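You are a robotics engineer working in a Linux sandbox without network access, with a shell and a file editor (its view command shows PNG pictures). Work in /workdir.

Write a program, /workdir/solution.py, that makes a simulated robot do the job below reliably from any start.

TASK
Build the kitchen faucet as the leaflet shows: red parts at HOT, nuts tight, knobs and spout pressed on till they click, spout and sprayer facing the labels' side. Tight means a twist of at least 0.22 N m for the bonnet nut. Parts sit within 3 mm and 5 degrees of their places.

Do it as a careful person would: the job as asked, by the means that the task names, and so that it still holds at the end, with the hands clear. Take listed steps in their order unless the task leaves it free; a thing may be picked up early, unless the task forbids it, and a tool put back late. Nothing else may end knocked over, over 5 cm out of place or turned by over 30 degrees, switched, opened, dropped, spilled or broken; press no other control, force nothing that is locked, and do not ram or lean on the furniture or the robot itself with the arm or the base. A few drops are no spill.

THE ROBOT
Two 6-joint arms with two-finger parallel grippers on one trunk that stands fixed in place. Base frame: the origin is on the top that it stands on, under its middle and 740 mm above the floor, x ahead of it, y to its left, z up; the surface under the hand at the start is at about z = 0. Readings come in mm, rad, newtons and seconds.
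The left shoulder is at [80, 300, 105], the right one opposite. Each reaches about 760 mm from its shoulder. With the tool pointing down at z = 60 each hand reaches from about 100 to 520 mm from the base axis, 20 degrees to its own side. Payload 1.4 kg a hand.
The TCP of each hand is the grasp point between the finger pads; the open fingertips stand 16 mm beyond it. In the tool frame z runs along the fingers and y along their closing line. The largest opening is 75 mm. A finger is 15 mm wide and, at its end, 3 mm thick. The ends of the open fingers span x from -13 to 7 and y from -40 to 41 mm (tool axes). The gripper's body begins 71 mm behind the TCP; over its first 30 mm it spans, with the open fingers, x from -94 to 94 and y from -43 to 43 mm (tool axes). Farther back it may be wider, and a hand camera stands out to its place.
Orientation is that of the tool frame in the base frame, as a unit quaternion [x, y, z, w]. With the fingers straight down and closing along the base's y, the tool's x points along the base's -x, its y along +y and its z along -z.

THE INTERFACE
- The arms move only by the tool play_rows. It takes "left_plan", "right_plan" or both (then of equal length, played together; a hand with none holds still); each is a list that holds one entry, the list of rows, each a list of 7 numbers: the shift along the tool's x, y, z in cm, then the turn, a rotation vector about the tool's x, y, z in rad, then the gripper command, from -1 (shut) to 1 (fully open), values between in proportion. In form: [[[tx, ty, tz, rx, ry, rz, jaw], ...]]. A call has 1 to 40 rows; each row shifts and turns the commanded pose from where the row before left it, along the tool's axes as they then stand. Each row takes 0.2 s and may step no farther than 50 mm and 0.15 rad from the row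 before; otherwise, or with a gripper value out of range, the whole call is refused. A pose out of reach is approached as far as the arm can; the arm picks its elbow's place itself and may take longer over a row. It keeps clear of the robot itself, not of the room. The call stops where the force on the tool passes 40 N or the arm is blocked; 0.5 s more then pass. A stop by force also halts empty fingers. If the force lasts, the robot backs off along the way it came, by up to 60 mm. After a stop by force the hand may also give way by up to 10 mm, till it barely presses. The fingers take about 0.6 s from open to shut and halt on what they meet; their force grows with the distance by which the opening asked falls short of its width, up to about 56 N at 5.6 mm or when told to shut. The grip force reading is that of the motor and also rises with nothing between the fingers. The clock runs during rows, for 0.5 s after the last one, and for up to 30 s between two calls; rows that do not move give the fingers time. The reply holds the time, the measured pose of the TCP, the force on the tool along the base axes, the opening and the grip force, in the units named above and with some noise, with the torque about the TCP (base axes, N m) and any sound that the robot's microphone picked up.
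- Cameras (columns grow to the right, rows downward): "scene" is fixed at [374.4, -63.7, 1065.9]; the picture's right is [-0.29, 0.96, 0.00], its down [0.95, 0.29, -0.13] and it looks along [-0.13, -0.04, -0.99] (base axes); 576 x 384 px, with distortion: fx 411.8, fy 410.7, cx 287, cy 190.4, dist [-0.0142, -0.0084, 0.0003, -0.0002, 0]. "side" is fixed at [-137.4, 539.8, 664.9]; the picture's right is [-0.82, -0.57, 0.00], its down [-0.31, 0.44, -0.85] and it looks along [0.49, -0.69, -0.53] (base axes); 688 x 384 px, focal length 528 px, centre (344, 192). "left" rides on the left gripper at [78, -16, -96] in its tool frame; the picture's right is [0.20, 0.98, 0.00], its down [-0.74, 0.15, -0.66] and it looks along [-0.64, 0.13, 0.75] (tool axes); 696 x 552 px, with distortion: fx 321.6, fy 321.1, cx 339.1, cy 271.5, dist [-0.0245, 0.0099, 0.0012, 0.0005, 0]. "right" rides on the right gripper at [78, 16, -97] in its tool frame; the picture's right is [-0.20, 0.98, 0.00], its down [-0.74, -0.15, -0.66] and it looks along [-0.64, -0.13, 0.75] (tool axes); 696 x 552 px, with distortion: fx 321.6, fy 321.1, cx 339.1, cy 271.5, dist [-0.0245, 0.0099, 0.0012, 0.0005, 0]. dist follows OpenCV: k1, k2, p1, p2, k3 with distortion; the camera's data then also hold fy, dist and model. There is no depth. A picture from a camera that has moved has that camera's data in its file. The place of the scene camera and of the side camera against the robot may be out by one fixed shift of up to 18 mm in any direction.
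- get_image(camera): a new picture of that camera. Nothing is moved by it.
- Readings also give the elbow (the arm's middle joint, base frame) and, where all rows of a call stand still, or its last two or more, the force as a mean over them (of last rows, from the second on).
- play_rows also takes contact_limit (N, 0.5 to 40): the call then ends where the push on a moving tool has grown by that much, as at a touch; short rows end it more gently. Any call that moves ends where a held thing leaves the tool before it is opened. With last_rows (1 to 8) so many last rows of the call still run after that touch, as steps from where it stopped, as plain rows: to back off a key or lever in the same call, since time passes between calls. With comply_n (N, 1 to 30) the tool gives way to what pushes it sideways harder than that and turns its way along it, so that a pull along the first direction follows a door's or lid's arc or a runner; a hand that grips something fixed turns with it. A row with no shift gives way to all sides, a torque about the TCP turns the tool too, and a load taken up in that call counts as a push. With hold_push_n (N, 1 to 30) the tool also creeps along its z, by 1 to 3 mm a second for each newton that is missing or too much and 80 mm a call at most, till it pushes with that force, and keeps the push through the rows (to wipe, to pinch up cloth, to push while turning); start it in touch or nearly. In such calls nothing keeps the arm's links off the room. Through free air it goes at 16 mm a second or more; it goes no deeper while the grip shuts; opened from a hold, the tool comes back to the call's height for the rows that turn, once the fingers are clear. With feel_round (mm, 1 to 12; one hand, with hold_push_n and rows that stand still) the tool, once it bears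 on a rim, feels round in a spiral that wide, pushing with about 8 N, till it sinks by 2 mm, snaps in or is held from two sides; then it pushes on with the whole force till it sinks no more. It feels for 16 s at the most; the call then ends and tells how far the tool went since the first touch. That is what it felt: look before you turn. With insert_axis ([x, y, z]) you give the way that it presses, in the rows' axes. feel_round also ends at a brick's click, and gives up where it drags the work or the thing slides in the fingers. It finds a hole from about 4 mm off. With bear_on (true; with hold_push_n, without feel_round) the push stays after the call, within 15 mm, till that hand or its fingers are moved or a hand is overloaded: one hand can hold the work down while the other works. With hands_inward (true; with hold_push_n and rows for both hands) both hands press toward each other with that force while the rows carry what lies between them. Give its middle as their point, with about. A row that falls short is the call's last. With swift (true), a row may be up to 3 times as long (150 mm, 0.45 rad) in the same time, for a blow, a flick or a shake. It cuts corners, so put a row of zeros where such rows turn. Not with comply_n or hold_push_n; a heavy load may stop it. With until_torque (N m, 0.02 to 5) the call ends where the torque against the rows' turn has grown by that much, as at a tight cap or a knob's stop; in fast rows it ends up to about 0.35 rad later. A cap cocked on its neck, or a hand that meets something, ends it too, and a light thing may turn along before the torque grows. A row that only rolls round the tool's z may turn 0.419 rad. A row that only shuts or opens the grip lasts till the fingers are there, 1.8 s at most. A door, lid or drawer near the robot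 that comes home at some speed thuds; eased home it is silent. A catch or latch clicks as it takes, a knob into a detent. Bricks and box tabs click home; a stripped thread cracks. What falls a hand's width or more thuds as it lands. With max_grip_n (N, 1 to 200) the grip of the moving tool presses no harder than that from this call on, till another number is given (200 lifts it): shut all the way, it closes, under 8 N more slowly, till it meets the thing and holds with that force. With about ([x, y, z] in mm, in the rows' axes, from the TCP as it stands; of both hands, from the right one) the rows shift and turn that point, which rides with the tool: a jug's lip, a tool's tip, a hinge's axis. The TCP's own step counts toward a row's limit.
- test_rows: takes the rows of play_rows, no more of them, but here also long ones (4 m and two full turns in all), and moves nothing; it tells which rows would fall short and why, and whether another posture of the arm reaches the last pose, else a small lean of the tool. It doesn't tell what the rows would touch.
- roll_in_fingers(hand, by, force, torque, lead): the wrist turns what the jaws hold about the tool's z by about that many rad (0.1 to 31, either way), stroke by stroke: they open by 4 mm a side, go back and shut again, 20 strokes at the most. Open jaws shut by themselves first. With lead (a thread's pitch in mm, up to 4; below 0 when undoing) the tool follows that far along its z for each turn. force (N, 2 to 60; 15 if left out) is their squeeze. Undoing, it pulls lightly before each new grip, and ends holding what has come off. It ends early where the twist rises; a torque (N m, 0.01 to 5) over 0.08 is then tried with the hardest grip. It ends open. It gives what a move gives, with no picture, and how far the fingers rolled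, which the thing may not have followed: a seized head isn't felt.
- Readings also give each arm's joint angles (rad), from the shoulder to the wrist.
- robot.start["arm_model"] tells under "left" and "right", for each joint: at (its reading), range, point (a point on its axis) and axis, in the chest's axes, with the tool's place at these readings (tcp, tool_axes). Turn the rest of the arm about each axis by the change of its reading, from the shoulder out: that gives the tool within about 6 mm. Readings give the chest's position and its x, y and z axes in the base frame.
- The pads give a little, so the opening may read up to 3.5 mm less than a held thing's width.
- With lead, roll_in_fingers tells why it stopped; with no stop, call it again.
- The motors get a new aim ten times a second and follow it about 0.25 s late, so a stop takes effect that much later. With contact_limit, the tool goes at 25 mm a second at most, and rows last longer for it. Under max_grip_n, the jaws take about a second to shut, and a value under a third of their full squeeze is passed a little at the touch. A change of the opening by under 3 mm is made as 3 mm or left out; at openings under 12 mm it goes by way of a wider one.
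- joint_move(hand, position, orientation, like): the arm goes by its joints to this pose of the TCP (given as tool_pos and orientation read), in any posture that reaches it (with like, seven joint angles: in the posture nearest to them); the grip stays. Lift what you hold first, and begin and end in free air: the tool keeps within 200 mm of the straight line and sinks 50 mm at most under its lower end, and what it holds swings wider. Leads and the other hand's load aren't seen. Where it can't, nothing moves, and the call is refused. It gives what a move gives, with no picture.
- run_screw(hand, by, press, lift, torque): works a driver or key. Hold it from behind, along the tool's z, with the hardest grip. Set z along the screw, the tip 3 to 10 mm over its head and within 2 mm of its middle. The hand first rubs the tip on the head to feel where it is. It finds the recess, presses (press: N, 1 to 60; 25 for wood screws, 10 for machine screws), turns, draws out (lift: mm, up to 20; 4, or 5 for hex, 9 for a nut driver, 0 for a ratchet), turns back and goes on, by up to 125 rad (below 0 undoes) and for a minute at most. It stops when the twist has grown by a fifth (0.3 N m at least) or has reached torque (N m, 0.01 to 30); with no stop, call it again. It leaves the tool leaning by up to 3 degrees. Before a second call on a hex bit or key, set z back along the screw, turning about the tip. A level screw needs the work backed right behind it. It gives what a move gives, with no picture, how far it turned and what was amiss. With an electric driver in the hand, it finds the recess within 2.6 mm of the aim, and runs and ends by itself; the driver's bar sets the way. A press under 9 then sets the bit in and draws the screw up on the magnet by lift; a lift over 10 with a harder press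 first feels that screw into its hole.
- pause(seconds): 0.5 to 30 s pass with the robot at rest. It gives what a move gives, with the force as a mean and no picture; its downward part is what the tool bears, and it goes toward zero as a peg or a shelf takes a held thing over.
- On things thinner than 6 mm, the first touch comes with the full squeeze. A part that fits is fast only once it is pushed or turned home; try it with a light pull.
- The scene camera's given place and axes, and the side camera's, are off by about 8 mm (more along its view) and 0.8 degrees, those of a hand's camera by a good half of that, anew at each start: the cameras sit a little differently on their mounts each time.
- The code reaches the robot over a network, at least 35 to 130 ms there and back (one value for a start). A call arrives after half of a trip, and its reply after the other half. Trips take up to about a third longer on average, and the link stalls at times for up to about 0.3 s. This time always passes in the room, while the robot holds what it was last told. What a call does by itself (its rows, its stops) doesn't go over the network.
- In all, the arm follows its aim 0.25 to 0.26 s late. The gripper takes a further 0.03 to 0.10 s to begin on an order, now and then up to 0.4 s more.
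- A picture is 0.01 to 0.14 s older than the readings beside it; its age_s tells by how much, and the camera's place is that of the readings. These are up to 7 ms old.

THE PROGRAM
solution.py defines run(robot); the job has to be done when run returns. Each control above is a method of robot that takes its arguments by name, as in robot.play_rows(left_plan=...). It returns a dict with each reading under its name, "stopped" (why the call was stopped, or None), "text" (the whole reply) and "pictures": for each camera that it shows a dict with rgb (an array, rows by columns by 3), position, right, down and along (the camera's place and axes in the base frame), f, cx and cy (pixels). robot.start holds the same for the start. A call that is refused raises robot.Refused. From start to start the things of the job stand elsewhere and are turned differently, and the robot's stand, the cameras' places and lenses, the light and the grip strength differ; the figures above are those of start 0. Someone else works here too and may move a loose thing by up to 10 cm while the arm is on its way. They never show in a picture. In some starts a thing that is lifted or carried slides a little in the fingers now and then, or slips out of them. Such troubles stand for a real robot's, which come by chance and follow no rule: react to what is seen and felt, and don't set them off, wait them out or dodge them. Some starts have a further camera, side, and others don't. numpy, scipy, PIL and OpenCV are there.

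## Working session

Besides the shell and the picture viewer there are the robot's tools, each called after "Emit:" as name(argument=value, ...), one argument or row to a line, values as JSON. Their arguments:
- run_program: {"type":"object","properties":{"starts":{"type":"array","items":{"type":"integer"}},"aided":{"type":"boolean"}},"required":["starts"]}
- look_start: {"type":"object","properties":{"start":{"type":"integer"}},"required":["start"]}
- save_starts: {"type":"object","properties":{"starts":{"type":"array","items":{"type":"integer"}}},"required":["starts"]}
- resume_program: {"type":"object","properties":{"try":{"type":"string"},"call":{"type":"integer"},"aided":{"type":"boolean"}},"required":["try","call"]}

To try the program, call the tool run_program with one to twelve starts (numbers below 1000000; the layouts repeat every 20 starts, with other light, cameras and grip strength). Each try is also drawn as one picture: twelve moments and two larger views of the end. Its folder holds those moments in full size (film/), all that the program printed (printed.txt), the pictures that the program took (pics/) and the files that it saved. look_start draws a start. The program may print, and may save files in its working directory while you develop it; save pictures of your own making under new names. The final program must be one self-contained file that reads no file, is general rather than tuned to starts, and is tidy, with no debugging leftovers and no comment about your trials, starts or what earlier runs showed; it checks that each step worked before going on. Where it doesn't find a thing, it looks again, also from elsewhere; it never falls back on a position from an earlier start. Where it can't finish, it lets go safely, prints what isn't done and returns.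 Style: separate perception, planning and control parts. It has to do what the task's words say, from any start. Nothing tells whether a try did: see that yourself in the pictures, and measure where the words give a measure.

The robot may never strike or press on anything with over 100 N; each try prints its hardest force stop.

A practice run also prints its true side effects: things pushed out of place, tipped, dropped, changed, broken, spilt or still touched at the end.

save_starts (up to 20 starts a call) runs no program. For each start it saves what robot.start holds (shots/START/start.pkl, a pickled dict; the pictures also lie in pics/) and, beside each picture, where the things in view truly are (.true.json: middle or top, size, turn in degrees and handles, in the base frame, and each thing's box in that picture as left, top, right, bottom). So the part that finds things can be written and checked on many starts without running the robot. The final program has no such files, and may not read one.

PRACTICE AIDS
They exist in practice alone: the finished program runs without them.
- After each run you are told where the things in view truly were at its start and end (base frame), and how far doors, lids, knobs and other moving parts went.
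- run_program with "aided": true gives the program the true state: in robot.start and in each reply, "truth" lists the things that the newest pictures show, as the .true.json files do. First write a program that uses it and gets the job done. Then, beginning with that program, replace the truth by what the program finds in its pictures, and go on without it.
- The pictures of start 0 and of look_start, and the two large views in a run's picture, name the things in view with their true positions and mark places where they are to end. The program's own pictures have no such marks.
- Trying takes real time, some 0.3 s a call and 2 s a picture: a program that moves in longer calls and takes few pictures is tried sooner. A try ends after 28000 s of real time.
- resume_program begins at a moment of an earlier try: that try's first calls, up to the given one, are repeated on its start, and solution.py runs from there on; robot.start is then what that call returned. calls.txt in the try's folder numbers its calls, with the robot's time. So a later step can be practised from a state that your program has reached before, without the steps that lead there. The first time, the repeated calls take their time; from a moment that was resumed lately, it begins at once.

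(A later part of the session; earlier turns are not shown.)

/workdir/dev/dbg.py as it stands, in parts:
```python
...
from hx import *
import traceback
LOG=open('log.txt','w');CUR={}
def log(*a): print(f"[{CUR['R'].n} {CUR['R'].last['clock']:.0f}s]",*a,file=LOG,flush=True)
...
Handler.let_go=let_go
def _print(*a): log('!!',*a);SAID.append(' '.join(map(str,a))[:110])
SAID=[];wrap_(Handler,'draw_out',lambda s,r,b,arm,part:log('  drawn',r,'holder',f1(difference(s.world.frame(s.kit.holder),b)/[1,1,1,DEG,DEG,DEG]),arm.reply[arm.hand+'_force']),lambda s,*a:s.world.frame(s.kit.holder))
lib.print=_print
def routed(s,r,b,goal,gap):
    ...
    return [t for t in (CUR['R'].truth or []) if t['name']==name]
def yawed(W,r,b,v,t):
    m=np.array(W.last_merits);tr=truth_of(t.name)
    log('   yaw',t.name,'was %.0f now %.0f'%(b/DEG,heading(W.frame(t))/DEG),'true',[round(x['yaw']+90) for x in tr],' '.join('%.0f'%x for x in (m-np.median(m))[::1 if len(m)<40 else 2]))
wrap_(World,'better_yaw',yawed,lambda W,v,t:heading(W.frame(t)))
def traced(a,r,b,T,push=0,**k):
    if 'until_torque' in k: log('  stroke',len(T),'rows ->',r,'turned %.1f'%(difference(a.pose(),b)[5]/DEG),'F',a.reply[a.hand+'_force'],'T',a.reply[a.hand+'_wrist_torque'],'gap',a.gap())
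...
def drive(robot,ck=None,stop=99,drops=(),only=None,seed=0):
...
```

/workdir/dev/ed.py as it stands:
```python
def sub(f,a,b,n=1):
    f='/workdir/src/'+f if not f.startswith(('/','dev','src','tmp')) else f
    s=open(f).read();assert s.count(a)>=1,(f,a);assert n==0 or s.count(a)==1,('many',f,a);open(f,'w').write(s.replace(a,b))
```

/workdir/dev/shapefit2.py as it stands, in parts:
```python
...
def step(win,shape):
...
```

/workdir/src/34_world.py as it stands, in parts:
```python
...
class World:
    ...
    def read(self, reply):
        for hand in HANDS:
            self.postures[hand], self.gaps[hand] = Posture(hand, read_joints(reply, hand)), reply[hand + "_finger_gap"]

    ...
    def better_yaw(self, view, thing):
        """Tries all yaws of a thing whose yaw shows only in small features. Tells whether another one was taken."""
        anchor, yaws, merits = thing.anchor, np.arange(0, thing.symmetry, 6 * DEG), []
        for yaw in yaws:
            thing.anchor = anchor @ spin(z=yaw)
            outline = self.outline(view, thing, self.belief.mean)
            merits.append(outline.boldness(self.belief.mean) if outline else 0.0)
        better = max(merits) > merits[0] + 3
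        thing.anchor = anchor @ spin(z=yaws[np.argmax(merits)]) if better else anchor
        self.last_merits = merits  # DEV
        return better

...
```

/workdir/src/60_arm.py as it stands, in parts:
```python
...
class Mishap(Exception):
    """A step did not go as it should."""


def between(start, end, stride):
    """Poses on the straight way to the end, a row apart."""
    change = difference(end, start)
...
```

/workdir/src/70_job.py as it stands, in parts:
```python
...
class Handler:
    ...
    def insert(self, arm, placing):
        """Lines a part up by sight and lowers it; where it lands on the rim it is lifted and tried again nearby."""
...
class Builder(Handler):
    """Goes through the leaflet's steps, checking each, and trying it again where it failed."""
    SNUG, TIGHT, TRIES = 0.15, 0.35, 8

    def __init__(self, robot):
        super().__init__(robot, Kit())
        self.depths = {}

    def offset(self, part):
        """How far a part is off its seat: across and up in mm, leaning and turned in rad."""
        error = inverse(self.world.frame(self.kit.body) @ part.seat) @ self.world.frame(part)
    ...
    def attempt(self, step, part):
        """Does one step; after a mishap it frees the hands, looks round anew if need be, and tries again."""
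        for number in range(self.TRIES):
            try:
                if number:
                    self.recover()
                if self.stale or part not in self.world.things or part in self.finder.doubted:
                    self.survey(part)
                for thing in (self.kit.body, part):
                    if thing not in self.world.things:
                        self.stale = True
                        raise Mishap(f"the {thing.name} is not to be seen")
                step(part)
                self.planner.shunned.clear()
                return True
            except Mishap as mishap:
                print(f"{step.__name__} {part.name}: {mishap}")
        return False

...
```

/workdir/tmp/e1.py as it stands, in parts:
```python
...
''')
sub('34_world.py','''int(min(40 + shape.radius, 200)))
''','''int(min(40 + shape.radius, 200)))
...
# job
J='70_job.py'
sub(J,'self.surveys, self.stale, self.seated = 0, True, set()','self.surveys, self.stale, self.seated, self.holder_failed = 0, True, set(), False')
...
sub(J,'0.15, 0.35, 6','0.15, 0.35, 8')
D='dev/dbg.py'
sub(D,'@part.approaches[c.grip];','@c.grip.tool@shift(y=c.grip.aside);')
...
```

```bash
cd /workdir && cp -r src tmp/src_ctx10
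python3 - <<'EOF'
import sys;sys.path.insert(0,'dev')
from ed import sub
sub('70_job.py','SNUG, TIGHT, TRIES = 0.15, 0.35, 8','SNUG, TIGHT, TRIES = 0.15, 0.45, 8')
sub('34_world.py','        self.last_merits = merits  # DEV\n','')
sub('60_arm.py','''    """A step did not go as it should."""
''','''    """A step did not go as it should."""


TROUBLES = (Mishap, ArithmeticError, LookupError, ValueError)
''')
sub('70_job.py','''            except Mishap as mishap:
                print(f"{step.__name__} {part.name}: {mishap}")''','''            except TROUBLES as trouble:
                print(f"{step.__name__} {part.name}: {trouble}")''')
sub('70_job.py','''            except Mishap as mishap:
                print(f"parking: {mishap}")''','''            except TROUBLES as trouble:
                print(f"parking: {trouble}")''')
s=open('dev/dbg.py').read()
a=s.index('def yawed');b=s.index('def traced')
s=s[:a]+s[b:]
s=s.replace("def _print(*a): log('!!',*a);","def _print(*a):\n    if sys.exc_info()[0] not in (None,Mishap): log('!! BUG',traceback.format_exc()[-900:])\n    log('!!',*a);").replace("import traceback\n","import traceback,sys\n",1)
open('dev/dbg.py','w').write(s)
EOF
python3 build.py; cat tmp/devsol.py; for s in 316 317 318; do ls -l --time-style=full-iso runs/037_start$s/{ck00.pkl,log.txt} | awk '{print $6,$7,$9}'; done; cat dev/fallen.py | head -30
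```

```text
import sys; sys.path.insert(0,'/workdir/dev')
from dbg import *
def run(robot):
    drive(robot)
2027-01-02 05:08:36.460986862 runs/037_start316/ck00.pkl
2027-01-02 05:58:59.205114357 runs/037_start316/log.txt
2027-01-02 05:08:36.680986872 runs/037_start317/ck00.pkl
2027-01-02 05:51:20.325095002 runs/037_start317/log.txt
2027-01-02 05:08:36.424986861 runs/037_start318/ck00.pkl
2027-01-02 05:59:03.229114526 runs/037_start318/log.txt
"""offline bench on the dropped-part states"""
import sys,os
sys.path.insert(0,'/workdir/dev')
from hx import *
TRUTH={
215:"deck plate [455, -106, 31] tilt 153 | red cartridge [180, -183, 10] tilt 90 | blue cartridge [180, -142, 10] tilt 90 | spout ring [256, -286, 8] tilt 0 | side sprayer [362, -320, 16] tilt 91 | bonnet nut [236, -120, 6] tilt 180 | red knob [417, 127, 23] tilt 90 | bonnet nut [228, 80, 6] tilt 0 | blue knob [88, 17, 23] tilt 90 | spout [410, -255, 38] tilt 99",
216:"red cartridge [455, 105, 10] tilt 90 | blue cartridge [464, -85, 10] tilt 90 | red knob [293, 227, 19] tilt 0 | blue knob [353, 137, 19] tilt 180 | spout [528, 57, 79] tilt 145",
217:"deck plate [241, -58, 13] tilt 0 | red cartridge [436, -156, 27] tilt 0 | blue cartridge [370, 111, 10] tilt 90 | spout ring [107, -65, 8] tilt 0 | side sprayer [243, -305, 16] tilt 91 | bonnet nut [141, 70, 6] tilt 0 | red knob [364, 167, 19] tilt 180 | bonnet nut [272, 138, 6] tilt 180 | blue knob [372, 218, 19] tilt 180 | spout [310, -159, 56] tilt 104",
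218:"red cartridge [190, 45, 10] tilt 90 | blue cartridge [477, 206, 10] tilt 90 | side sprayer [424, -296, 16] tilt 91 | red knob [337, 207, 19] tilt 180 | blue knob [463, 141, 19] tilt 180 | spout [482, -133, 24] tilt 70",
202:"deck plate [206, -88, 13] tilt 0 | red cartridge [263, -181, 10] tilt 90 | blue cartridge [267, 63, 10] tilt 90 | spout ring [351, -323, 46] tilt 155 | side sprayer [305, -286, 38] tilt 105 | bonnet nut [88, 4, 6] tilt 0 | red knob [312, 151, 23] tilt 90 | bonnet nut [302, 58, 6] tilt 0 | blue knob [562, 154, 23] tilt 90 | spout [428, -238, 89] tilt 29"}
import re
def truth(s): return [(m[1].strip(),np.array(eval(m[2]),float),int(m[3])) for m in re.finditer(r'([a-z ]+) (\[.*?\]) tilt (\d+)',TRUTH[s])]
def rebuild(B):
    """a Builder of the current code with the old one's knowledge"""
    kit=Kit();W=B.world;old=[B.kit.body,B.kit.holder]+B.kit.parts;new=[kit.body,kit.holder]+kit.parts;m=dict(zip(old,new))
    for o,n in m.items():
        n.anchor=o.anchor;n.parent=m.get(o.parent,o.parent)
        if hasattr(o,'seat'): n.seat=o.seat
    W.things=[m[t] for t in W.things]
    W.belief.slots={(m[k] if k in m else (m[k[0]],k[1]) if k[0] in m else k):v for k,v in W.belief.slots.items()}
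    N=Builder.__new__(Builder);N.__dict__=dict(B.__dict__);N.kit=kit;N.finder=Finder(W,kit);N.planner=Planner(W)
    N.holder_failed=False;N.origins={m[t]:f for t,f in getattr(B,'origins',{}).items()}
    if hasattr(B.finder,'doubted'): N.finder.doubted={m[t] for t in B.finder.doubted};N.finder.last={m[t]:f for t,f in B.finder.last.items()}
    N.seated={m[t] for t in B.seated};N.depths={m[t]:d for t,d in B.depths.items()}
    return N
def case(s,k=0):
    d=glob.glob(f'/workdir/runs/0*_start{s}/views.pkl')[-1][:-9]
    n,_,B=pickle.load(open(d+'ck00.pkl','rb'));V=pickle.load(open(d+'views.pkl','rb'))[0][k]
    for v in V: v.rgb=v.rgb.astype(np.float32)
    return rebuild(B),V
```

```bash
cd /workdir && grep -h "held thing left\|has left the fingers\|DROP" runs/03[0-9]*/log.txt runs/040*/log.txt | grep '!!' | sed 's/.*!! //' | cut -c1-40 | sort | uniq -c | sort -rn | head -30; for d in runs/03[0-4]* runs/036* runs/038*; do echo -n "$(basename $d):$(grep -c '>>.*held thing left' $d/log.txt 2>/dev/null) "; done
```

```text
      2 seat bonnet nut: stopped in row 4 (right
      1 seat spout: stopped in row 5 (right hand
      1 seat spout: stopped in row 5 (left hand)
      1 seat spout ring: stopped in row 7 (right
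      1 seat red cartridge: stopped in row 15 (r
      1 seat bonnet nut: stopped in row 4 (left 
      1 seat bonnet nut: stopped in row 10 (left
      1 seat bonnet nut: stopped in row 1 (right
      1 seat blue knob: stopped in row 5 (left h
      1 again spout: the spout has left the fing
      1 again spout: stopped in row 1 (right han
      1 again side sprayer: stopped in row 1 (ri
030_start1:0 030_start2:0 030_start3:0 030_start4:0 031_start10:0 031_start11:1 031_start12:0 031_start3:0 031_start4:0 031_start5:1 031_start6:0 031_start7:0 031_start8:0 031_start9:0 032_start0:0 032_start11:0 032_start12:0 032_start6:0 033_start3:0 033_start4:0 033_start6:2 033_start7:3 033_start8:0 033_start9:0 034_start113: 034_start114: 036_start113: 036_start315: 038_start411:0 038_start414:0 038_start415:0 038_start416:1 038_start418:0 038_start419:0 
```

```bash
cd /workdir && cat > solution.py <<'EOF'
import sys; sys.path.insert(0,'/workdir/dev')
from dbg import *
def run(robot):
    s=int(os.getcwd().split('start')[-1].split('_')[0])
    drive(robot,drops=(1,2,3,5,7,9,11,12,16)+((0,) if s%2 else ()))
EOF
```

```text
(no output)
```

Emit:
run_program(
  starts=[520,521,522,523,524,525],
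)

```text
start 520: the program ran to its end; ended at 3020 s after 1397 calls; force stops 0; side effects: none; picture: runs/041_start520/film.png
truly, at the start (base frame, mm): deck plate middle [219.0, -155.0, 13.0], turned 130.0 degrees; red cartridge middle [63.0, -55.0, 27.0], turned 13.0 degrees; blue cartridge middle [349.0, 22.0, 27.0], turned -97.0 degrees; spout ring middle [233.0, -355.0, 8.0], turned -36.0 degrees; side sprayer middle [457.0, -458.0, 60.0], turned 77.0 degrees; bonnet nut middle [249.0, 62.0, 6.0], turned -86.0 degrees; red knob middle [441.0, -144.0, 19.0], turned -178.0 degrees; bonnet nut middle [363.0, 127.0, 6.0], turned -76.0 degrees; blue knob middle [452.0, 14.0, 19.0], turned 61.0 degrees; spout middle [352.0, -420.0, 101.0], turned 162.0 degrees; panel cover middle [345.0, 245.0, 30.0], turned -180.0 degrees; cover rest middle [345.0, 245.0, 9.0], turned -90.0 degrees; faucet leaflet middle [615.0, -228.0, 133.0], turned -91.0 degrees; parts holder middle [281.0, -461.0, 15.0], turned -108.0 degrees; panel leaflet middle [614.0, 520.0, 133.0], turned -90.0 degrees
truly, at the end (base frame, mm): deck plate middle [376.0, -194.0, 58.0], turned 90.0 degrees; red cartridge middle [375.0, -93.0, 80.0], turned -93.0 degrees; blue cartridge middle [375.0, -297.0, 80.0], turned -92.0 degrees; spout ring middle [376.0, -195.0, 78.0], turned -140.0 degrees; side sprayer middle [369.0, -367.0, 89.0], turned -90.0 degrees; bonnet nut middle [375.0, -93.0, 77.0], turned -160.0 degrees; red knob middle [375.0, -93.0, 107.0], turned -129.0 degrees; bonnet nut middle [375.0, -297.0, 77.0], turned -82.0 degrees; blue knob middle [375.0, -297.0, 107.0], turned -121.0 degrees; spout middle [167.0, -384.0, 26.0], turned 123.0 degrees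; parts holder middle [281.0, -461.0, 15.0], turned -108.0 degrees
FAILED at [12] surveys 17 | seat red cartridge: the red cartridge is not where it was | seat blue cartridge: the blue cartridge is not where it was | seat bonnet nut: the bonnet nut is not where it was | seat bonnet nut: the bonnet nut is not where it was | seat red knob: the red knob is not where it was | seat blue knob: the blue knob is not where it was | seat spout ring: the spout ring is not where it was | seat spout: the spout is not where it was | seat spout: how the spout lies is not clear | seat spout: how the spout lies is not clear | seat spout: how the spout lies is not clear | seat spout: how the spout lies is not clear | seat spout: how the spout lies is not clear | seat spout: how the spout lies is not clear | seat side sprayer: the side sprayer can't be set down as it is held | seat side sprayer: the side sprayer is not where it was

start 521: the program ran to its end; ended at 3681 s after 1562 calls; force stops 0; side effects: none; picture: runs/041_start521/film.png
truly, at the start (base frame, mm): deck plate middle [294.0, -220.0, 13.0], turned -97.0 degrees; red cartridge middle [228.0, -32.0, 27.0], turned -85.0 degrees; blue cartridge middle [173.0, 104.0, 27.0], turned -179.0 degrees; spout ring middle [247.0, -477.0, 8.0], turned 165.0 degrees; side sprayer middle [167.0, -465.0, 60.0], turned 69.0 degrees; bonnet nut middle [192.0, -113.0, 6.0], turned 23.0 degrees; red knob middle [450.0, -18.0, 19.0], turned 15.0 degrees; bonnet nut middle [169.0, -44.0, 6.0], turned 59.0 degrees; blue knob middle [529.0, 84.0, 19.0], turned -4.0 degrees; spout middle [422.0, -382.0, 101.0], turned -161.0 degrees; panel cover middle [345.0, 245.0, 30.0], turned -180.0 degrees; cover rest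 middle [345.0, 245.0, 9.0], turned -90.0 degrees; faucet leaflet middle [606.0, -306.0, 133.0], turned -90.0 degrees; parts holder middle [390.0, -458.0, 15.0], turned -71.0 degrees; panel leaflet middle [614.0, 520.0, 133.0], turned -90.0 degrees
truly, at the end (base frame, mm): deck plate middle [374.0, -196.0, 58.0], turned -90.0 degrees; red cartridge middle [375.0, -94.0, 80.0], turned -93.0 degrees; blue cartridge middle [375.0, -297.0, 80.0], turned 87.0 degrees; spout ring middle [375.0, -195.0, 78.0], turned -60.0 degrees; side sprayer middle [370.0, -367.0, 89.0], turned -91.0 degrees; bonnet nut middle [375.0, -297.0, 77.0], turned -128.0 degrees; red knob middle [375.0, -94.0, 107.0], turned -31.0 degrees; bonnet nut middle [375.0, -93.0, 77.0], turned -22.0 degrees; blue knob middle [392.0, 67.0, 19.0], turned 111.0 degrees; spout middle [316.0, -194.0, 149.0], turned -91.0 degrees; parts holder middle [389.0, -458.0, 15.0], turned -71.0 degrees
FAILED at [9] surveys 17 | seat deck plate: the deck plate is stuck, or slid in the fingers | seat red cartridge: the red cartridge is not where it was | seat blue cartridge: the blue cartridge is not where it was | seat bonnet nut: the bonnet nut is not where it was | seat red knob: the red knob is not where it was | seat blue knob: the blue knob is not where it was | seat blue knob: the blue knob is not where it was | seat blue knob: the blue knob is not where it was | seat blue knob: the blue knob is not where it was | seat blue knob: the blue knob is not where it was | seat blue knob: the blue knob is not where it was | seat blue knob: the blue knob is not where it was | seat spout ring: the spout ring is not where it was | seat spout: the spout is not where it was | seat side sprayer: the side sprayer is not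 where it was

start 522: the program ran to its end; ended at 3550 s after 1470 calls; force stops 0; side effects: faucet sprayer on the floor; picture: runs/041_start522/film.png
truly, at the start (base frame, mm): deck plate middle [207.0, -86.0, 13.0], turned -91.0 degrees; red cartridge middle [272.0, -175.0, 27.0], turned -4.0 degrees; blue cartridge middle [500.0, 38.0, 27.0], turned 62.0 degrees; spout ring middle [228.0, -394.0, 8.0], turned -53.0 degrees; side sprayer middle [329.0, -431.0, 60.0], turned -169.0 degrees; bonnet nut middle [83.0, 9.0, 6.0], turned -129.0 degrees; red knob middle [444.0, 139.0, 19.0], turned -117.0 degrees; bonnet nut middle [220.0, 124.0, 6.0], turned -86.0 degrees; blue knob middle [573.0, 193.0, 19.0], turned 135.0 degrees; spout middle [429.0, -284.0, 101.0], turned 175.0 degrees; panel cover middle [345.0, 345.0, 30.0], turned -180.0 degrees; parts holder middle [369.0, -340.0, 15.0], turned -95.0 degrees; cover rest middle [345.0, 345.0, 9.0], turned -90.0 degrees; faucet leaflet middle [595.0, -216.0, 133.0], turned -85.0 degrees; panel leaflet middle [614.0, 620.0, 133.0], turned -90.0 degrees
truly, at the end (base frame, mm): deck plate middle [375.0, -94.0, 58.0], turned -90.0 degrees; blue cartridge middle [375.0, -197.0, 80.0], turned 88.0 degrees; spout ring middle [375.0, -96.0, 78.0], turned 1.0 degrees; side sprayer middle [74.0, -577.0, -724.0], turned -130.0 degrees; bonnet nut middle [375.0, -197.0, 77.0], turned -142.0 degrees; red knob middle [375.0, 7.0, 107.0], turned -112.0 degrees; bonnet nut middle [375.0, 7.0, 77.0], turned -145.0 degrees; blue knob middle [375.0, -197.0, 107.0], turned -139.0 degrees; spout middle [316.0, -94.0, 149.0], turned -91.0 degrees; panel cover middle [345.0, 345.0, 30.0],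 turned -180.0 degrees
FAILED at [16] surveys 16 | seat red cartridge: the red cartridge is not where it was | seat blue cartridge: the blue cartridge is not where it was | seat bonnet nut: the bonnet nut is not where it was | seat bonnet nut: the bonnet nut is not where it was | seat blue knob: the blue knob is not where it was | seat spout ring: the spout ring is not where it was | seat spout ring: the spout ring is not where it was | seat spout: the spout is not where it was | seat side sprayer: the side sprayer is not where it was | seat side sprayer: how the side sprayer lies is not clear | seat side sprayer: how the side sprayer lies is not clear | seat side sprayer: how the side sprayer lies is not clear | seat side sprayer: how the side sprayer lies is not clear | seat side sprayer: how the side sprayer lies is not clear | seat side sprayer: how the side sprayer lies is not clear

start 523: the program ran to its end; ended at 4798 s after 1999 calls; force stops 0; side effects: faucet sprayer on the floor; picture: runs/041_start523/film.png
truly, at the start (base frame, mm): deck plate middle [183.0, -95.0, 13.0], turned -136.0 degrees; red cartridge middle [355.0, 224.0, 27.0], turned 99.0 degrees; blue cartridge middle [210.0, 213.0, 27.0], turned -21.0 degrees; spout ring middle [195.0, -291.0, 8.0], turned 132.0 degrees; side sprayer middle [289.0, -357.0, 60.0], turned 148.0 degrees; bonnet nut middle [274.0, 262.0, 6.0], turned 23.0 degrees; red knob middle [316.0, 120.0, 19.0], turned 88.0 degrees; bonnet nut middle [191.0, 156.0, 6.0], turned -161.0 degrees; blue knob middle [440.0, 251.0, 19.0], turned 20.0 degrees; spout middle [387.0, -250.0, 100.0], turned -178.0 degrees; parts holder middle [334.0, -313.0, 15.0], turned -88.0 degrees; panel cover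 middle [295.0, 395.0, 30.0], turned -180.0 degrees; cover rest middle [295.0, 395.0, 9.0], turned -90.0 degrees; faucet leaflet middle [564.0, -47.0, 133.0], turned -90.0 degrees; panel leaflet middle [564.0, 670.0, 133.0], turned -90.0 degrees
truly, at the end (base frame, mm): deck plate middle [162.0, -90.0, 13.0], turned -150.0 degrees; red cartridge middle [325.0, 57.0, 80.0], turned 89.0 degrees; blue cartridge middle [160.0, 115.0, 10.0], turned 12.0 degrees; spout ring middle [325.0, -46.0, 66.0], turned -119.0 degrees; side sprayer middle [361.0, -501.0, -724.0], turned -148.0 degrees; bonnet nut middle [404.0, 152.0, 6.0], turned 104.0 degrees; red knob middle [314.0, 118.0, 19.0], turned 86.0 degrees; bonnet nut middle [191.0, 156.0, 6.0], turned -161.0 degrees; blue knob middle [440.0, 251.0, 19.0], turned 20.0 degrees; spout middle [266.0, -45.0, 149.0], turned -90.0 degrees; panel cover middle [295.0, 395.0, 30.0], turned -180.0 degrees; cover rest middle [295.0, 395.0, 9.0], turned -90.0 degrees
FAILED at [0, 2, 5, 11, 16] surveys 26 | seat deck plate: the deck plate is stuck, or slid in the fingers | seat deck plate: the deck plate does not go into its place | seat deck plate: the deck plate does not go into its place | seat deck plate: the deck plate does not go into its place | seat deck plate: the deck plate does not go into its place | seat deck plate: the deck plate does not go into its place | seat deck plate: the deck plate does not go into its place | parking: the deck plate does not go into its place | parking: the deck plate does not go into its place | parking: the deck plate does not go into its place | parking: the deck plate does not go into its place | parking: the deck plate does not go into its place | parking: the deck plate does not go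 into its place | parking: the deck plate does not go into its place | parking: the deck plate does not go into its place | seat red cartridge: the red cartridge is no

start 524: the program ran to its end; ended at 3578 s after 1499 calls; force stops 0; side effects: none; picture: runs/041_start524/film.png
truly, at the start (base frame, mm): deck plate middle [186.0, -126.0, 13.0], turned 61.0 degrees; red cartridge middle [281.0, 165.0, 27.0], turned -110.0 degrees; blue cartridge middle [319.0, -43.0, 27.0], turned -164.0 degrees; spout ring middle [209.0, -350.0, 8.0], turned 57.0 degrees; side sprayer middle [426.0, -404.0, 60.0], turned -112.0 degrees; bonnet nut middle [251.0, 93.0, 6.0], turned -44.0 degrees; red knob middle [403.0, 141.0, 19.0], turned -180.0 degrees; bonnet nut middle [349.0, 272.0, 6.0], turned 161.0 degrees; blue knob middle [446.0, 242.0, 19.0], turned 42.0 degrees; spout middle [451.0, -272.0, 101.0], turned 173.0 degrees; parts holder middle [388.0, -325.0, 15.0], turned -97.0 degrees; panel cover middle [345.0, 395.0, 30.0], turned -180.0 degrees; cover rest middle [345.0, 395.0, 9.0], turned -90.0 degrees; faucet leaflet middle [607.0, -90.0, 133.0], turned -90.0 degrees; panel leaflet middle [614.0, 670.0, 133.0], turned -90.0 degrees
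truly, at the end (base frame, mm): deck plate middle [376.0, -44.0, 58.0], turned 90.0 degrees; red cartridge middle [375.0, 57.0, 80.0], turned -93.0 degrees; blue cartridge middle [375.0, -146.0, 80.0], turned 87.0 degrees; spout ring middle [374.0, -44.0, 78.0], turned 59.0 degrees; side sprayer middle [370.0, -217.0, 89.0], turned -90.0 degrees; bonnet nut middle [375.0, -147.0, 77.0], turned -84.0 degrees; red knob middle [375.0, 57.0, 107.0], turned 56.0 degrees; bonnet nut middle [375.0, 57.0, 77.0], turned 144.0 degrees; blue knob middle [453.0, 328.0, 39.0], turned -24.0 degrees; spout middle [316.0, -46.0, 149.0], turned -89.0 degrees; panel cover middle [345.0, 395.0, 30.0], turned -180.0 degrees; cover rest middle [345.0, 395.0, 9.0], turned -90.0 degrees
FAILED at [9] surveys 17 | seat deck plate: the deck plate is not where it was | seat blue cartridge: the blue cartridge is not where it was | seat blue cartridge: the blue cartridge can't be set down as it is held | seat bonnet nut: stopped in row 4 (left hand): the held thing left the tool; the commanded pose is now the mea | seat bonnet nut: the bonnet nut is not where it was | seat red knob: the red knob is stuck, or slid in the fingers | seat red knob: the red knob is not where it was | seat blue knob: the blue knob is not where it was | seat blue knob: how the blue knob lies is not clear | seat blue knob: how the blue knob lies is not clear | seat blue knob: how the blue knob lies is not clear | seat blue knob: how the blue knob lies is not clear | seat blue knob: the blue knob is not where it was | seat blue knob: how the blue knob lies is not clear | seat spout ring: the spout ring is not where it was | se

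start 525: the program ran to its end; ended at 3964 s after 1711 calls; force stops 0; side effects: none; picture: runs/041_start525/film.png
truly, at the start (base frame, mm): deck plate middle [257.0, -130.0, 13.0], turned 96.0 degrees; red cartridge middle [160.0, -85.0, 27.0], turned -21.0 degrees; blue cartridge middle [165.0, 91.0, 27.0], turned 167.0 degrees; spout ring middle [171.0, -237.0, 8.0], turned -164.0 degrees; side sprayer middle [247.0, -362.0, 60.0], turned -85.0 degrees; bonnet nut middle [239.0, 185.0, 6.0], turned -120.0 degrees; red knob middle [356.0, 99.0, 19.0], turned 84.0 degrees; bonnet nut middle [84.0, 109.0, 6.0], turned 65.0 degrees; blue knob middle [278.0, 96.0, 19.0], turned 105.0 degrees; spout middle [451.0, -342.0, 100.0], turned 177.0 degrees; panel cover middle [345.0, 345.0, 30.0], turned -180.0 degrees; cover rest middle [345.0, 345.0, 9.0], turned -90.0 degrees; parts holder middle [392.0, -400.0, 15.0], turned -93.0 degrees; faucet leaflet middle [594.0, -23.0, 133.0], turned -86.0 degrees; panel leaflet middle [614.0, 620.0, 133.0], turned -90.0 degrees
truly, at the end (base frame, mm): deck plate middle [374.0, -94.0, 58.0], turned 90.0 degrees; red cartridge middle [375.0, 6.0, 80.0], turned -93.0 degrees; blue cartridge middle [375.0, -196.0, 80.0], turned -93.0 degrees; spout ring middle [375.0, -94.0, 78.0], turned -164.0 degrees; side sprayer middle [370.0, -267.0, 89.0], turned -90.0 degrees; bonnet nut middle [375.0, 7.0, 77.0], turned -115.0 degrees; red knob middle [375.0, 6.0, 107.0], turned 55.0 degrees; bonnet nut middle [375.0, -197.0, 77.0], turned 111.0 degrees; blue knob middle [375.0, -196.0, 107.0], turned -95.0 degrees; spout middle [316.0, -94.0, 149.0], turned -91.0 degrees
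DONE surveys 16 | seat deck plate: the deck plate is not where it was | seat deck plate: the deck plate does not go into its place | seat deck plate: the deck plate does not go into its place | seat deck plate: the deck plate does not go into its place | seat red cartridge: the red cartridge is not where it was | seat blue cartridge: the blue cartridge is not where it was | seat blue cartridge: a pose is out of reach | seat bonnet nut: the bonnet nut is not where it was | seat bonnet nut: stopped in row 5 (left hand): the held thing left the tool; the commanded pose is now the mea | seat bonnet nut: the bonnet nut is not where it was | seat red knob: the red knob is not where it was | seat blue knob: the blue knob is not where it was | seat blue knob: stopped in row 4 (left hand): the held thing left the tool; the commanded pose is now the meas | seat spout ring: the spout ring is not where it was | seat
```

```bash
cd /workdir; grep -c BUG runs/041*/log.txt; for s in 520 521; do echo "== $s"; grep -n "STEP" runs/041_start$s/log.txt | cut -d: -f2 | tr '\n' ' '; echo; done
```

```text
runs/041_start520/log.txt:0
runs/041_start521/log.txt:0
runs/041_start522/log.txt:0
runs/041_start523/log.txt:0
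runs/041_start524/log.txt:0
runs/041_start525/log.txt:0
== 520
[0 0s] STEP 0 seat deck plate [61 125s] STEP 1 seat red cartridge [161 344s] STEP 2 seat blue cartridge [327 765s] STEP 3 seat bonnet nut [418 948s] STEP 4 tighten bonnet nut [481 1088s] STEP 5 seat bonnet nut [574 1267s] STEP 6 tighten bonnet nut [622 1390s] STEP 7 seat red knob [715 1572s] STEP 8 press red knob [733 1592s] STEP 9 seat blue knob [859 1848s] STEP 10 press blue knob [880 1890s] STEP 11 seat spout ring [965 2048s] STEP 12 seat spout [1210 2525s] STEP 16 seat side sprayer [1368 2976s] STEP 17 face side sprayer 
== 521
[0 0s] STEP 0 seat deck plate [155 279s] STEP 1 seat red cartridge [310 661s] STEP 2 seat blue cartridge [416 897s] STEP 3 seat bonnet nut [514 1109s] STEP 4 tighten bonnet nut [563 1233s] STEP 5 seat bonnet nut [613 1298s] STEP 6 tighten bonnet nut [696 1488s] STEP 7 seat red knob [801 1712s] STEP 8 press red knob [819 1733s] STEP 9 seat blue knob [1139 2667s] STEP 11 seat spout ring [1226 2853s] STEP 12 seat spout [1344 3145s] STEP 13 face spout [1360 3167s] STEP 14 press spout [1380 3191s] STEP 15 face spout [1380 3191s] STEP 16 seat side sprayer [1548 3654s] STEP 17 face side sprayer 
```

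```bash
cd /workdir && ./lg 041_start520 965 1212 s | cut -c1-160; ./lg 041_start521 819 1140 s | cut -c1-160
```

```text
965 left spout ring [0.1 0.1 0.4 0.0]
965 STEP 12 seat spout
967 see spo .65 0.7/0.4; spo .67 0.8/0.5
971 see hol .82 1.6/0.4; spo .68 1.3/0.4; spo .67 1.2/0.4
973 felt [0.6 0.3 -2.1] [0.2 0.2 -0.0] F [2.6, -0.2, 1.1]
973 reached spout right cost 0.9 pitch 31 head -109 lean 30 [-2.9 0.0 136.1] goal None miss [0.6 0.3 -2.1]
974 gap 18.3 56.4
978 see spo .67 1.2/0.6; spo .66 1.3/0.7; hol .23 0.0/0.0
978 drawn True holder [-0.0 -0.0 -0.0 0.0 -0.0 0.0] [0.5, 0.7, -1.1]
978 DROP spout row 2 of 27
980 !! seat spout: practice drop
983 see spo .11 5.3/2.2; spo .18 34.2/10.7; spo .24 32.1/5.4; spo .14 0.0/0.0; spo .18 0.0/0.0; spo .17 0.0/0.0; spo .18 0.0/0.0; spo .20 0.0/0.0; spo .21 0.0/0
986 see spo .17 1.5/0.6; spo .21 37.1/11.6; spo .20 37.9/10.0; spo .10 0.0/0.0; spo .20 0.0/0.0; spo .18 0.0/0.0; spo .23 0.0/0.0; spo .17 0.0/0.0; spo .17 0.0/
990 see spo .16 2.6/2.5; spo .18 33.2/10.3; spo .31 38.8/9.4; spo .10 0.0/0.0; spo .20 0.0/0.0; spo .17 0.0/0.0; spo .19 0.0/0.0; spo .17 0.0/0.0; spo .27 0.0/0
994 felt [-0.2 -0.0 -2.4] [0.3 0.3 0.2] F [1.0, -1.1, 0.5]
995 see spo .16 4.8/2.0; spo .34 19.7/7.5; spo .30 14.6/6.0; spo .20 0.0/0.0; spo .15 0.0/0.0; spo .23 0.0/0.0; spo .28 0.0/0.0; spo .27 0.0/0.0; spo .25 0.0/0.
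995 entered spout [-0.9 -0.5 -4.3] -> [-0.0 -0.0 -4.3]
995 down spout [333.3 -479.3 5.9] tilt 0 is 0 pitch 29
999 see r spr .70 0.4/0.0; spo .37 6.5/5.4; spo .30 5.6/4.7
999 !! seat spout: the spout is not where it was
1034 find spout 0.4 [169.8 -385.7 13.1] tilt 90 20s
1034 !! seat spout: how the spout lies is not clear
1070 find spout 0.46 [167.6 -385.7 26.5] tilt 92 12s
1070 !! seat spout: how the spout lies is not clear
1104 find spout 0.45 [167.6 -385.2 24.6] tilt 90 16s
1104 !! seat spout: how the spout lies is not clear
1140 find spout 0.47 [167.8 -385.6 24.8] tilt 91 12s
1140 !! seat spout: how the spout lies is not clear
1174 find spout 0.44 [168.3 -386.1 24.6] tilt 90 14s
1174 !! seat spout: how the spout lies is not clear
1210 find spout 0.47 [167.7 -385.2 24.2] tilt 90 18s
1210 !! seat spout: how the spout lies is not clear
1210 STEP 16 seat side sprayer
819 left red knob [0.7 0.7 0.6 0.0]
819 STEP 9 seat blue knob
821 see r kno .15 4.5/0.2; kno .20 50.4/8.5
821 !! seat blue knob: the blue knob is not where it was
856 find blue knob 0.87 [460.3 70.1 17.6] tilt 0 10s
859 see l kno .58 1.6/0.2
859 find blue knob 0.88 [459.8 70.6 17.6] tilt 0 26s
861 see l 
861 find blue knob 0.85 [459.6 70.9 17.6] tilt 0 13s
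867 see r kno .65 1.3/0.1; kno .68 1.3/0.5
871 see r kno .69 0.7/0.1; kno .66 0.9/0.4
872 felt [-0.7 0.3 2.1] [0.3 -0.4 0.2] F [1.1, 0.2, 1.0]
872 reached blue knob right cost 0.7 pitch 30 head 45 lean 30 [-2.0 -2.0 24.6] goal None miss [-0.7 0.3 2.1]
873 gap 45.8 58.0
875 see r kno .66 0.9/1.8; kno .69 1.1/1.8
875 DROP blue knob row 5 of 25
876 >> heard: thud
877 !! seat blue knob: practice drop
880 see r kno .21 1.7/0.6; kno .25 12.6/7.6; kno .20 20.0/10.7; kno .22 0.0/0.0; kno .23 0.0/0.0; kno .21 0.0/0.0; kno .23 0.0/0.0; kno .26 0.0/0.0; kno .24 0.0
882 felt [0.4 0.9 3.2] [0.2 -0.2 -0.1] F [-0.6, -0.9, 0.0]
882 down blue knob [340.0 40.0 0.0] tilt 0 is 0 pitch 28
886 see r kno .16 10.9/0.3; kno .26 30.1/0.2
886 !! seat blue knob: the blue knob is not where it was
923 find blue knob 0.59 [371.6 52.9 18.2] tilt 180 12s
926 see bod .80 1.5/0.2; pla .66 0.0/0.0; nut .72 0.1/0.0; kno .63 0.8/0.1
926 find blue knob 0.59 [371.5 52.4 18.2] tilt 180 12s
931 see r 
931 find blue knob 0.61 [371.6 52.5 18.2] tilt 180 14s
931 plan blue knob -> body left inf 0s
931 plan blue knob -> table left 3.5 2s
931 plan blue knob -> table left 3.5 1s
937 see l nut .94 1.6/0.2; kno .71 0.1/0.1; kno .38 0.9/0.2; kno .37 0.9/0.1
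937 !! seat blue knob: the blue knob is not where it was
972 find blue knob 0.57 [371.8 51.9 18.2] tilt 180 13s
975 see bod .80 1.6/0.2; pla .66 0.0/0.0; nut .84 0.1/0.0; kno .62 0.1/0.0
975 find blue knob 0.56 [371.2 52.4 18.2] tilt 180 10s
980 see r 
980 find blue knob 0.58 [371.2 51.5 18.2] tilt 180 10s
980 plan blue knob -> body left inf 1s
980 plan blue knob -> table left 3.5 2s
980 plan blue knob -> table left 3.5 2s
986 see l nut .89 0.9/0.1; kno .69 0.1/0.1; kno .38 2.0/0.0; kno .39 2.1/0.2
986 !! seat blue knob: the blue knob is not where it was
1023 find blue knob 0.57 [371.7 53.0 18.2] tilt 180 9s
1026 see bod .81 1.5/0.2; pla .66 0.0/0.0; nut .73 0.1/0.0; kno .61 0.0/0.0
1026 find blue knob 0.58 [371.2 52.4 18.3] tilt 180 13s
1031 see r 
1031 find blue knob 0.6 [371.6 52.8 18.2] tilt 180 11s
1031 plan blue knob -> body left inf 0s
1031 plan blue knob -> table left 3.5 2s
1031 plan blue knob -> table left 3.5 1s
1037 see l nut .94 0.8/0.1; kno .73 0.1/0.1; kno .36 0.7/0.1; kno .37 0.8/0.1
1037 !! seat blue knob: the blue knob is not where it was
1072 find blue knob 0.55 [371.7 51.7 18.2] tilt 180 14s
1075 see bod .80 1.1/0.1; pla .66 0.0/0.0; nut .79 0.1/0.0; kno .58 0.0/0.0
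1075 find blue knob 0.56 [371.3 52.3 18.2] tilt 180 10s
1080 see r 
1080 find blue knob 0.59 [371.7 52.2 18.2] tilt 180 15s
1080 plan blue knob -> body left inf 0s
1080 plan blue knob -> table left 3.5 1s
1080 plan blue knob -> table left 3.5 1s
1086 see l nut .94 1.0/0.2; kno .71 0.1/0.1; kno .38 1.4/0.1; kno .39 1.4/0.2
1086 !! seat blue knob: the blue knob is not where it was
1123 find blue knob 0.57 [371.9 52.8 18.2] tilt 180 9s
1126 see bod .80 1.3/0.2; pla .70 0.0/0.0; nut .80 0.1/0.0; kno .61 0.1/0.0
1126 find blue knob 0.57 [371.7 52.3 18.2] tilt 180 11s
1131 see r 
1131 find blue knob 0.58 [371.8 52.1 18.2] tilt 180 13s
1131 plan blue knob -> body left inf 1s
1131 plan blue knob -> table left 3.5 3s
1131 plan blue knob -> table left 3.5 1s
1137 see l nut .92 0.7/0.1; kno .68 0.0/0.0; kno .34 1.1/0.0; kno .35 1.1/0.1
1137 !! seat blue knob: the blue knob is not where it was
1139 STEP 11 seat spout ring
```

```bash
cd /workdir && cat crop; ./crop 2 0.55 0 0 1392 1104 041_start521 926 931 937 1137
```

```text
#!/usr/bin/env python3
# crop cols scale x0 y0 x1 y1 RUN n n n  -> tmp/a.png from overlay jpgs
import sys,cv2,numpy as np,glob
cols,sc=int(sys.argv[1]),float(sys.argv[2]);b=[int(a) for a in sys.argv[3:7]];ims=[];run=None
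import os
if os.path.exists('/workdir/tmp/a.png'): os.remove('/workdir/tmp/a.png')
for a in sys.argv[7:]:
    if '_' in a: run=a;continue
    f=min(glob.glob(f'/workdir/runs/{run}/o*.jpg'),key=lambda f:abs(int(f[-8:-4])-int(a)-.1));a=f[-8:-4]
    i=cv2.imread(f)[b[1]:b[3],b[0]:b[2]]
    i=cv2.resize(i,None,fx=sc,fy=sc,interpolation=cv2.INTER_AREA if sc<1 else cv2.INTER_CUBIC);cv2.putText(i,run[:3]+run[9:]+':'+a,(4,14),0,0.5,(0,255,255),1);ims.append(i)
while len(ims)%cols: ims.append(np.zeros_like(ims[0]))
cv2.imwrite('/workdir/tmp/a.png',np.vstack([np.hstack(ims[k:k+cols]) for k in range(0,len(ims),cols)]))
```

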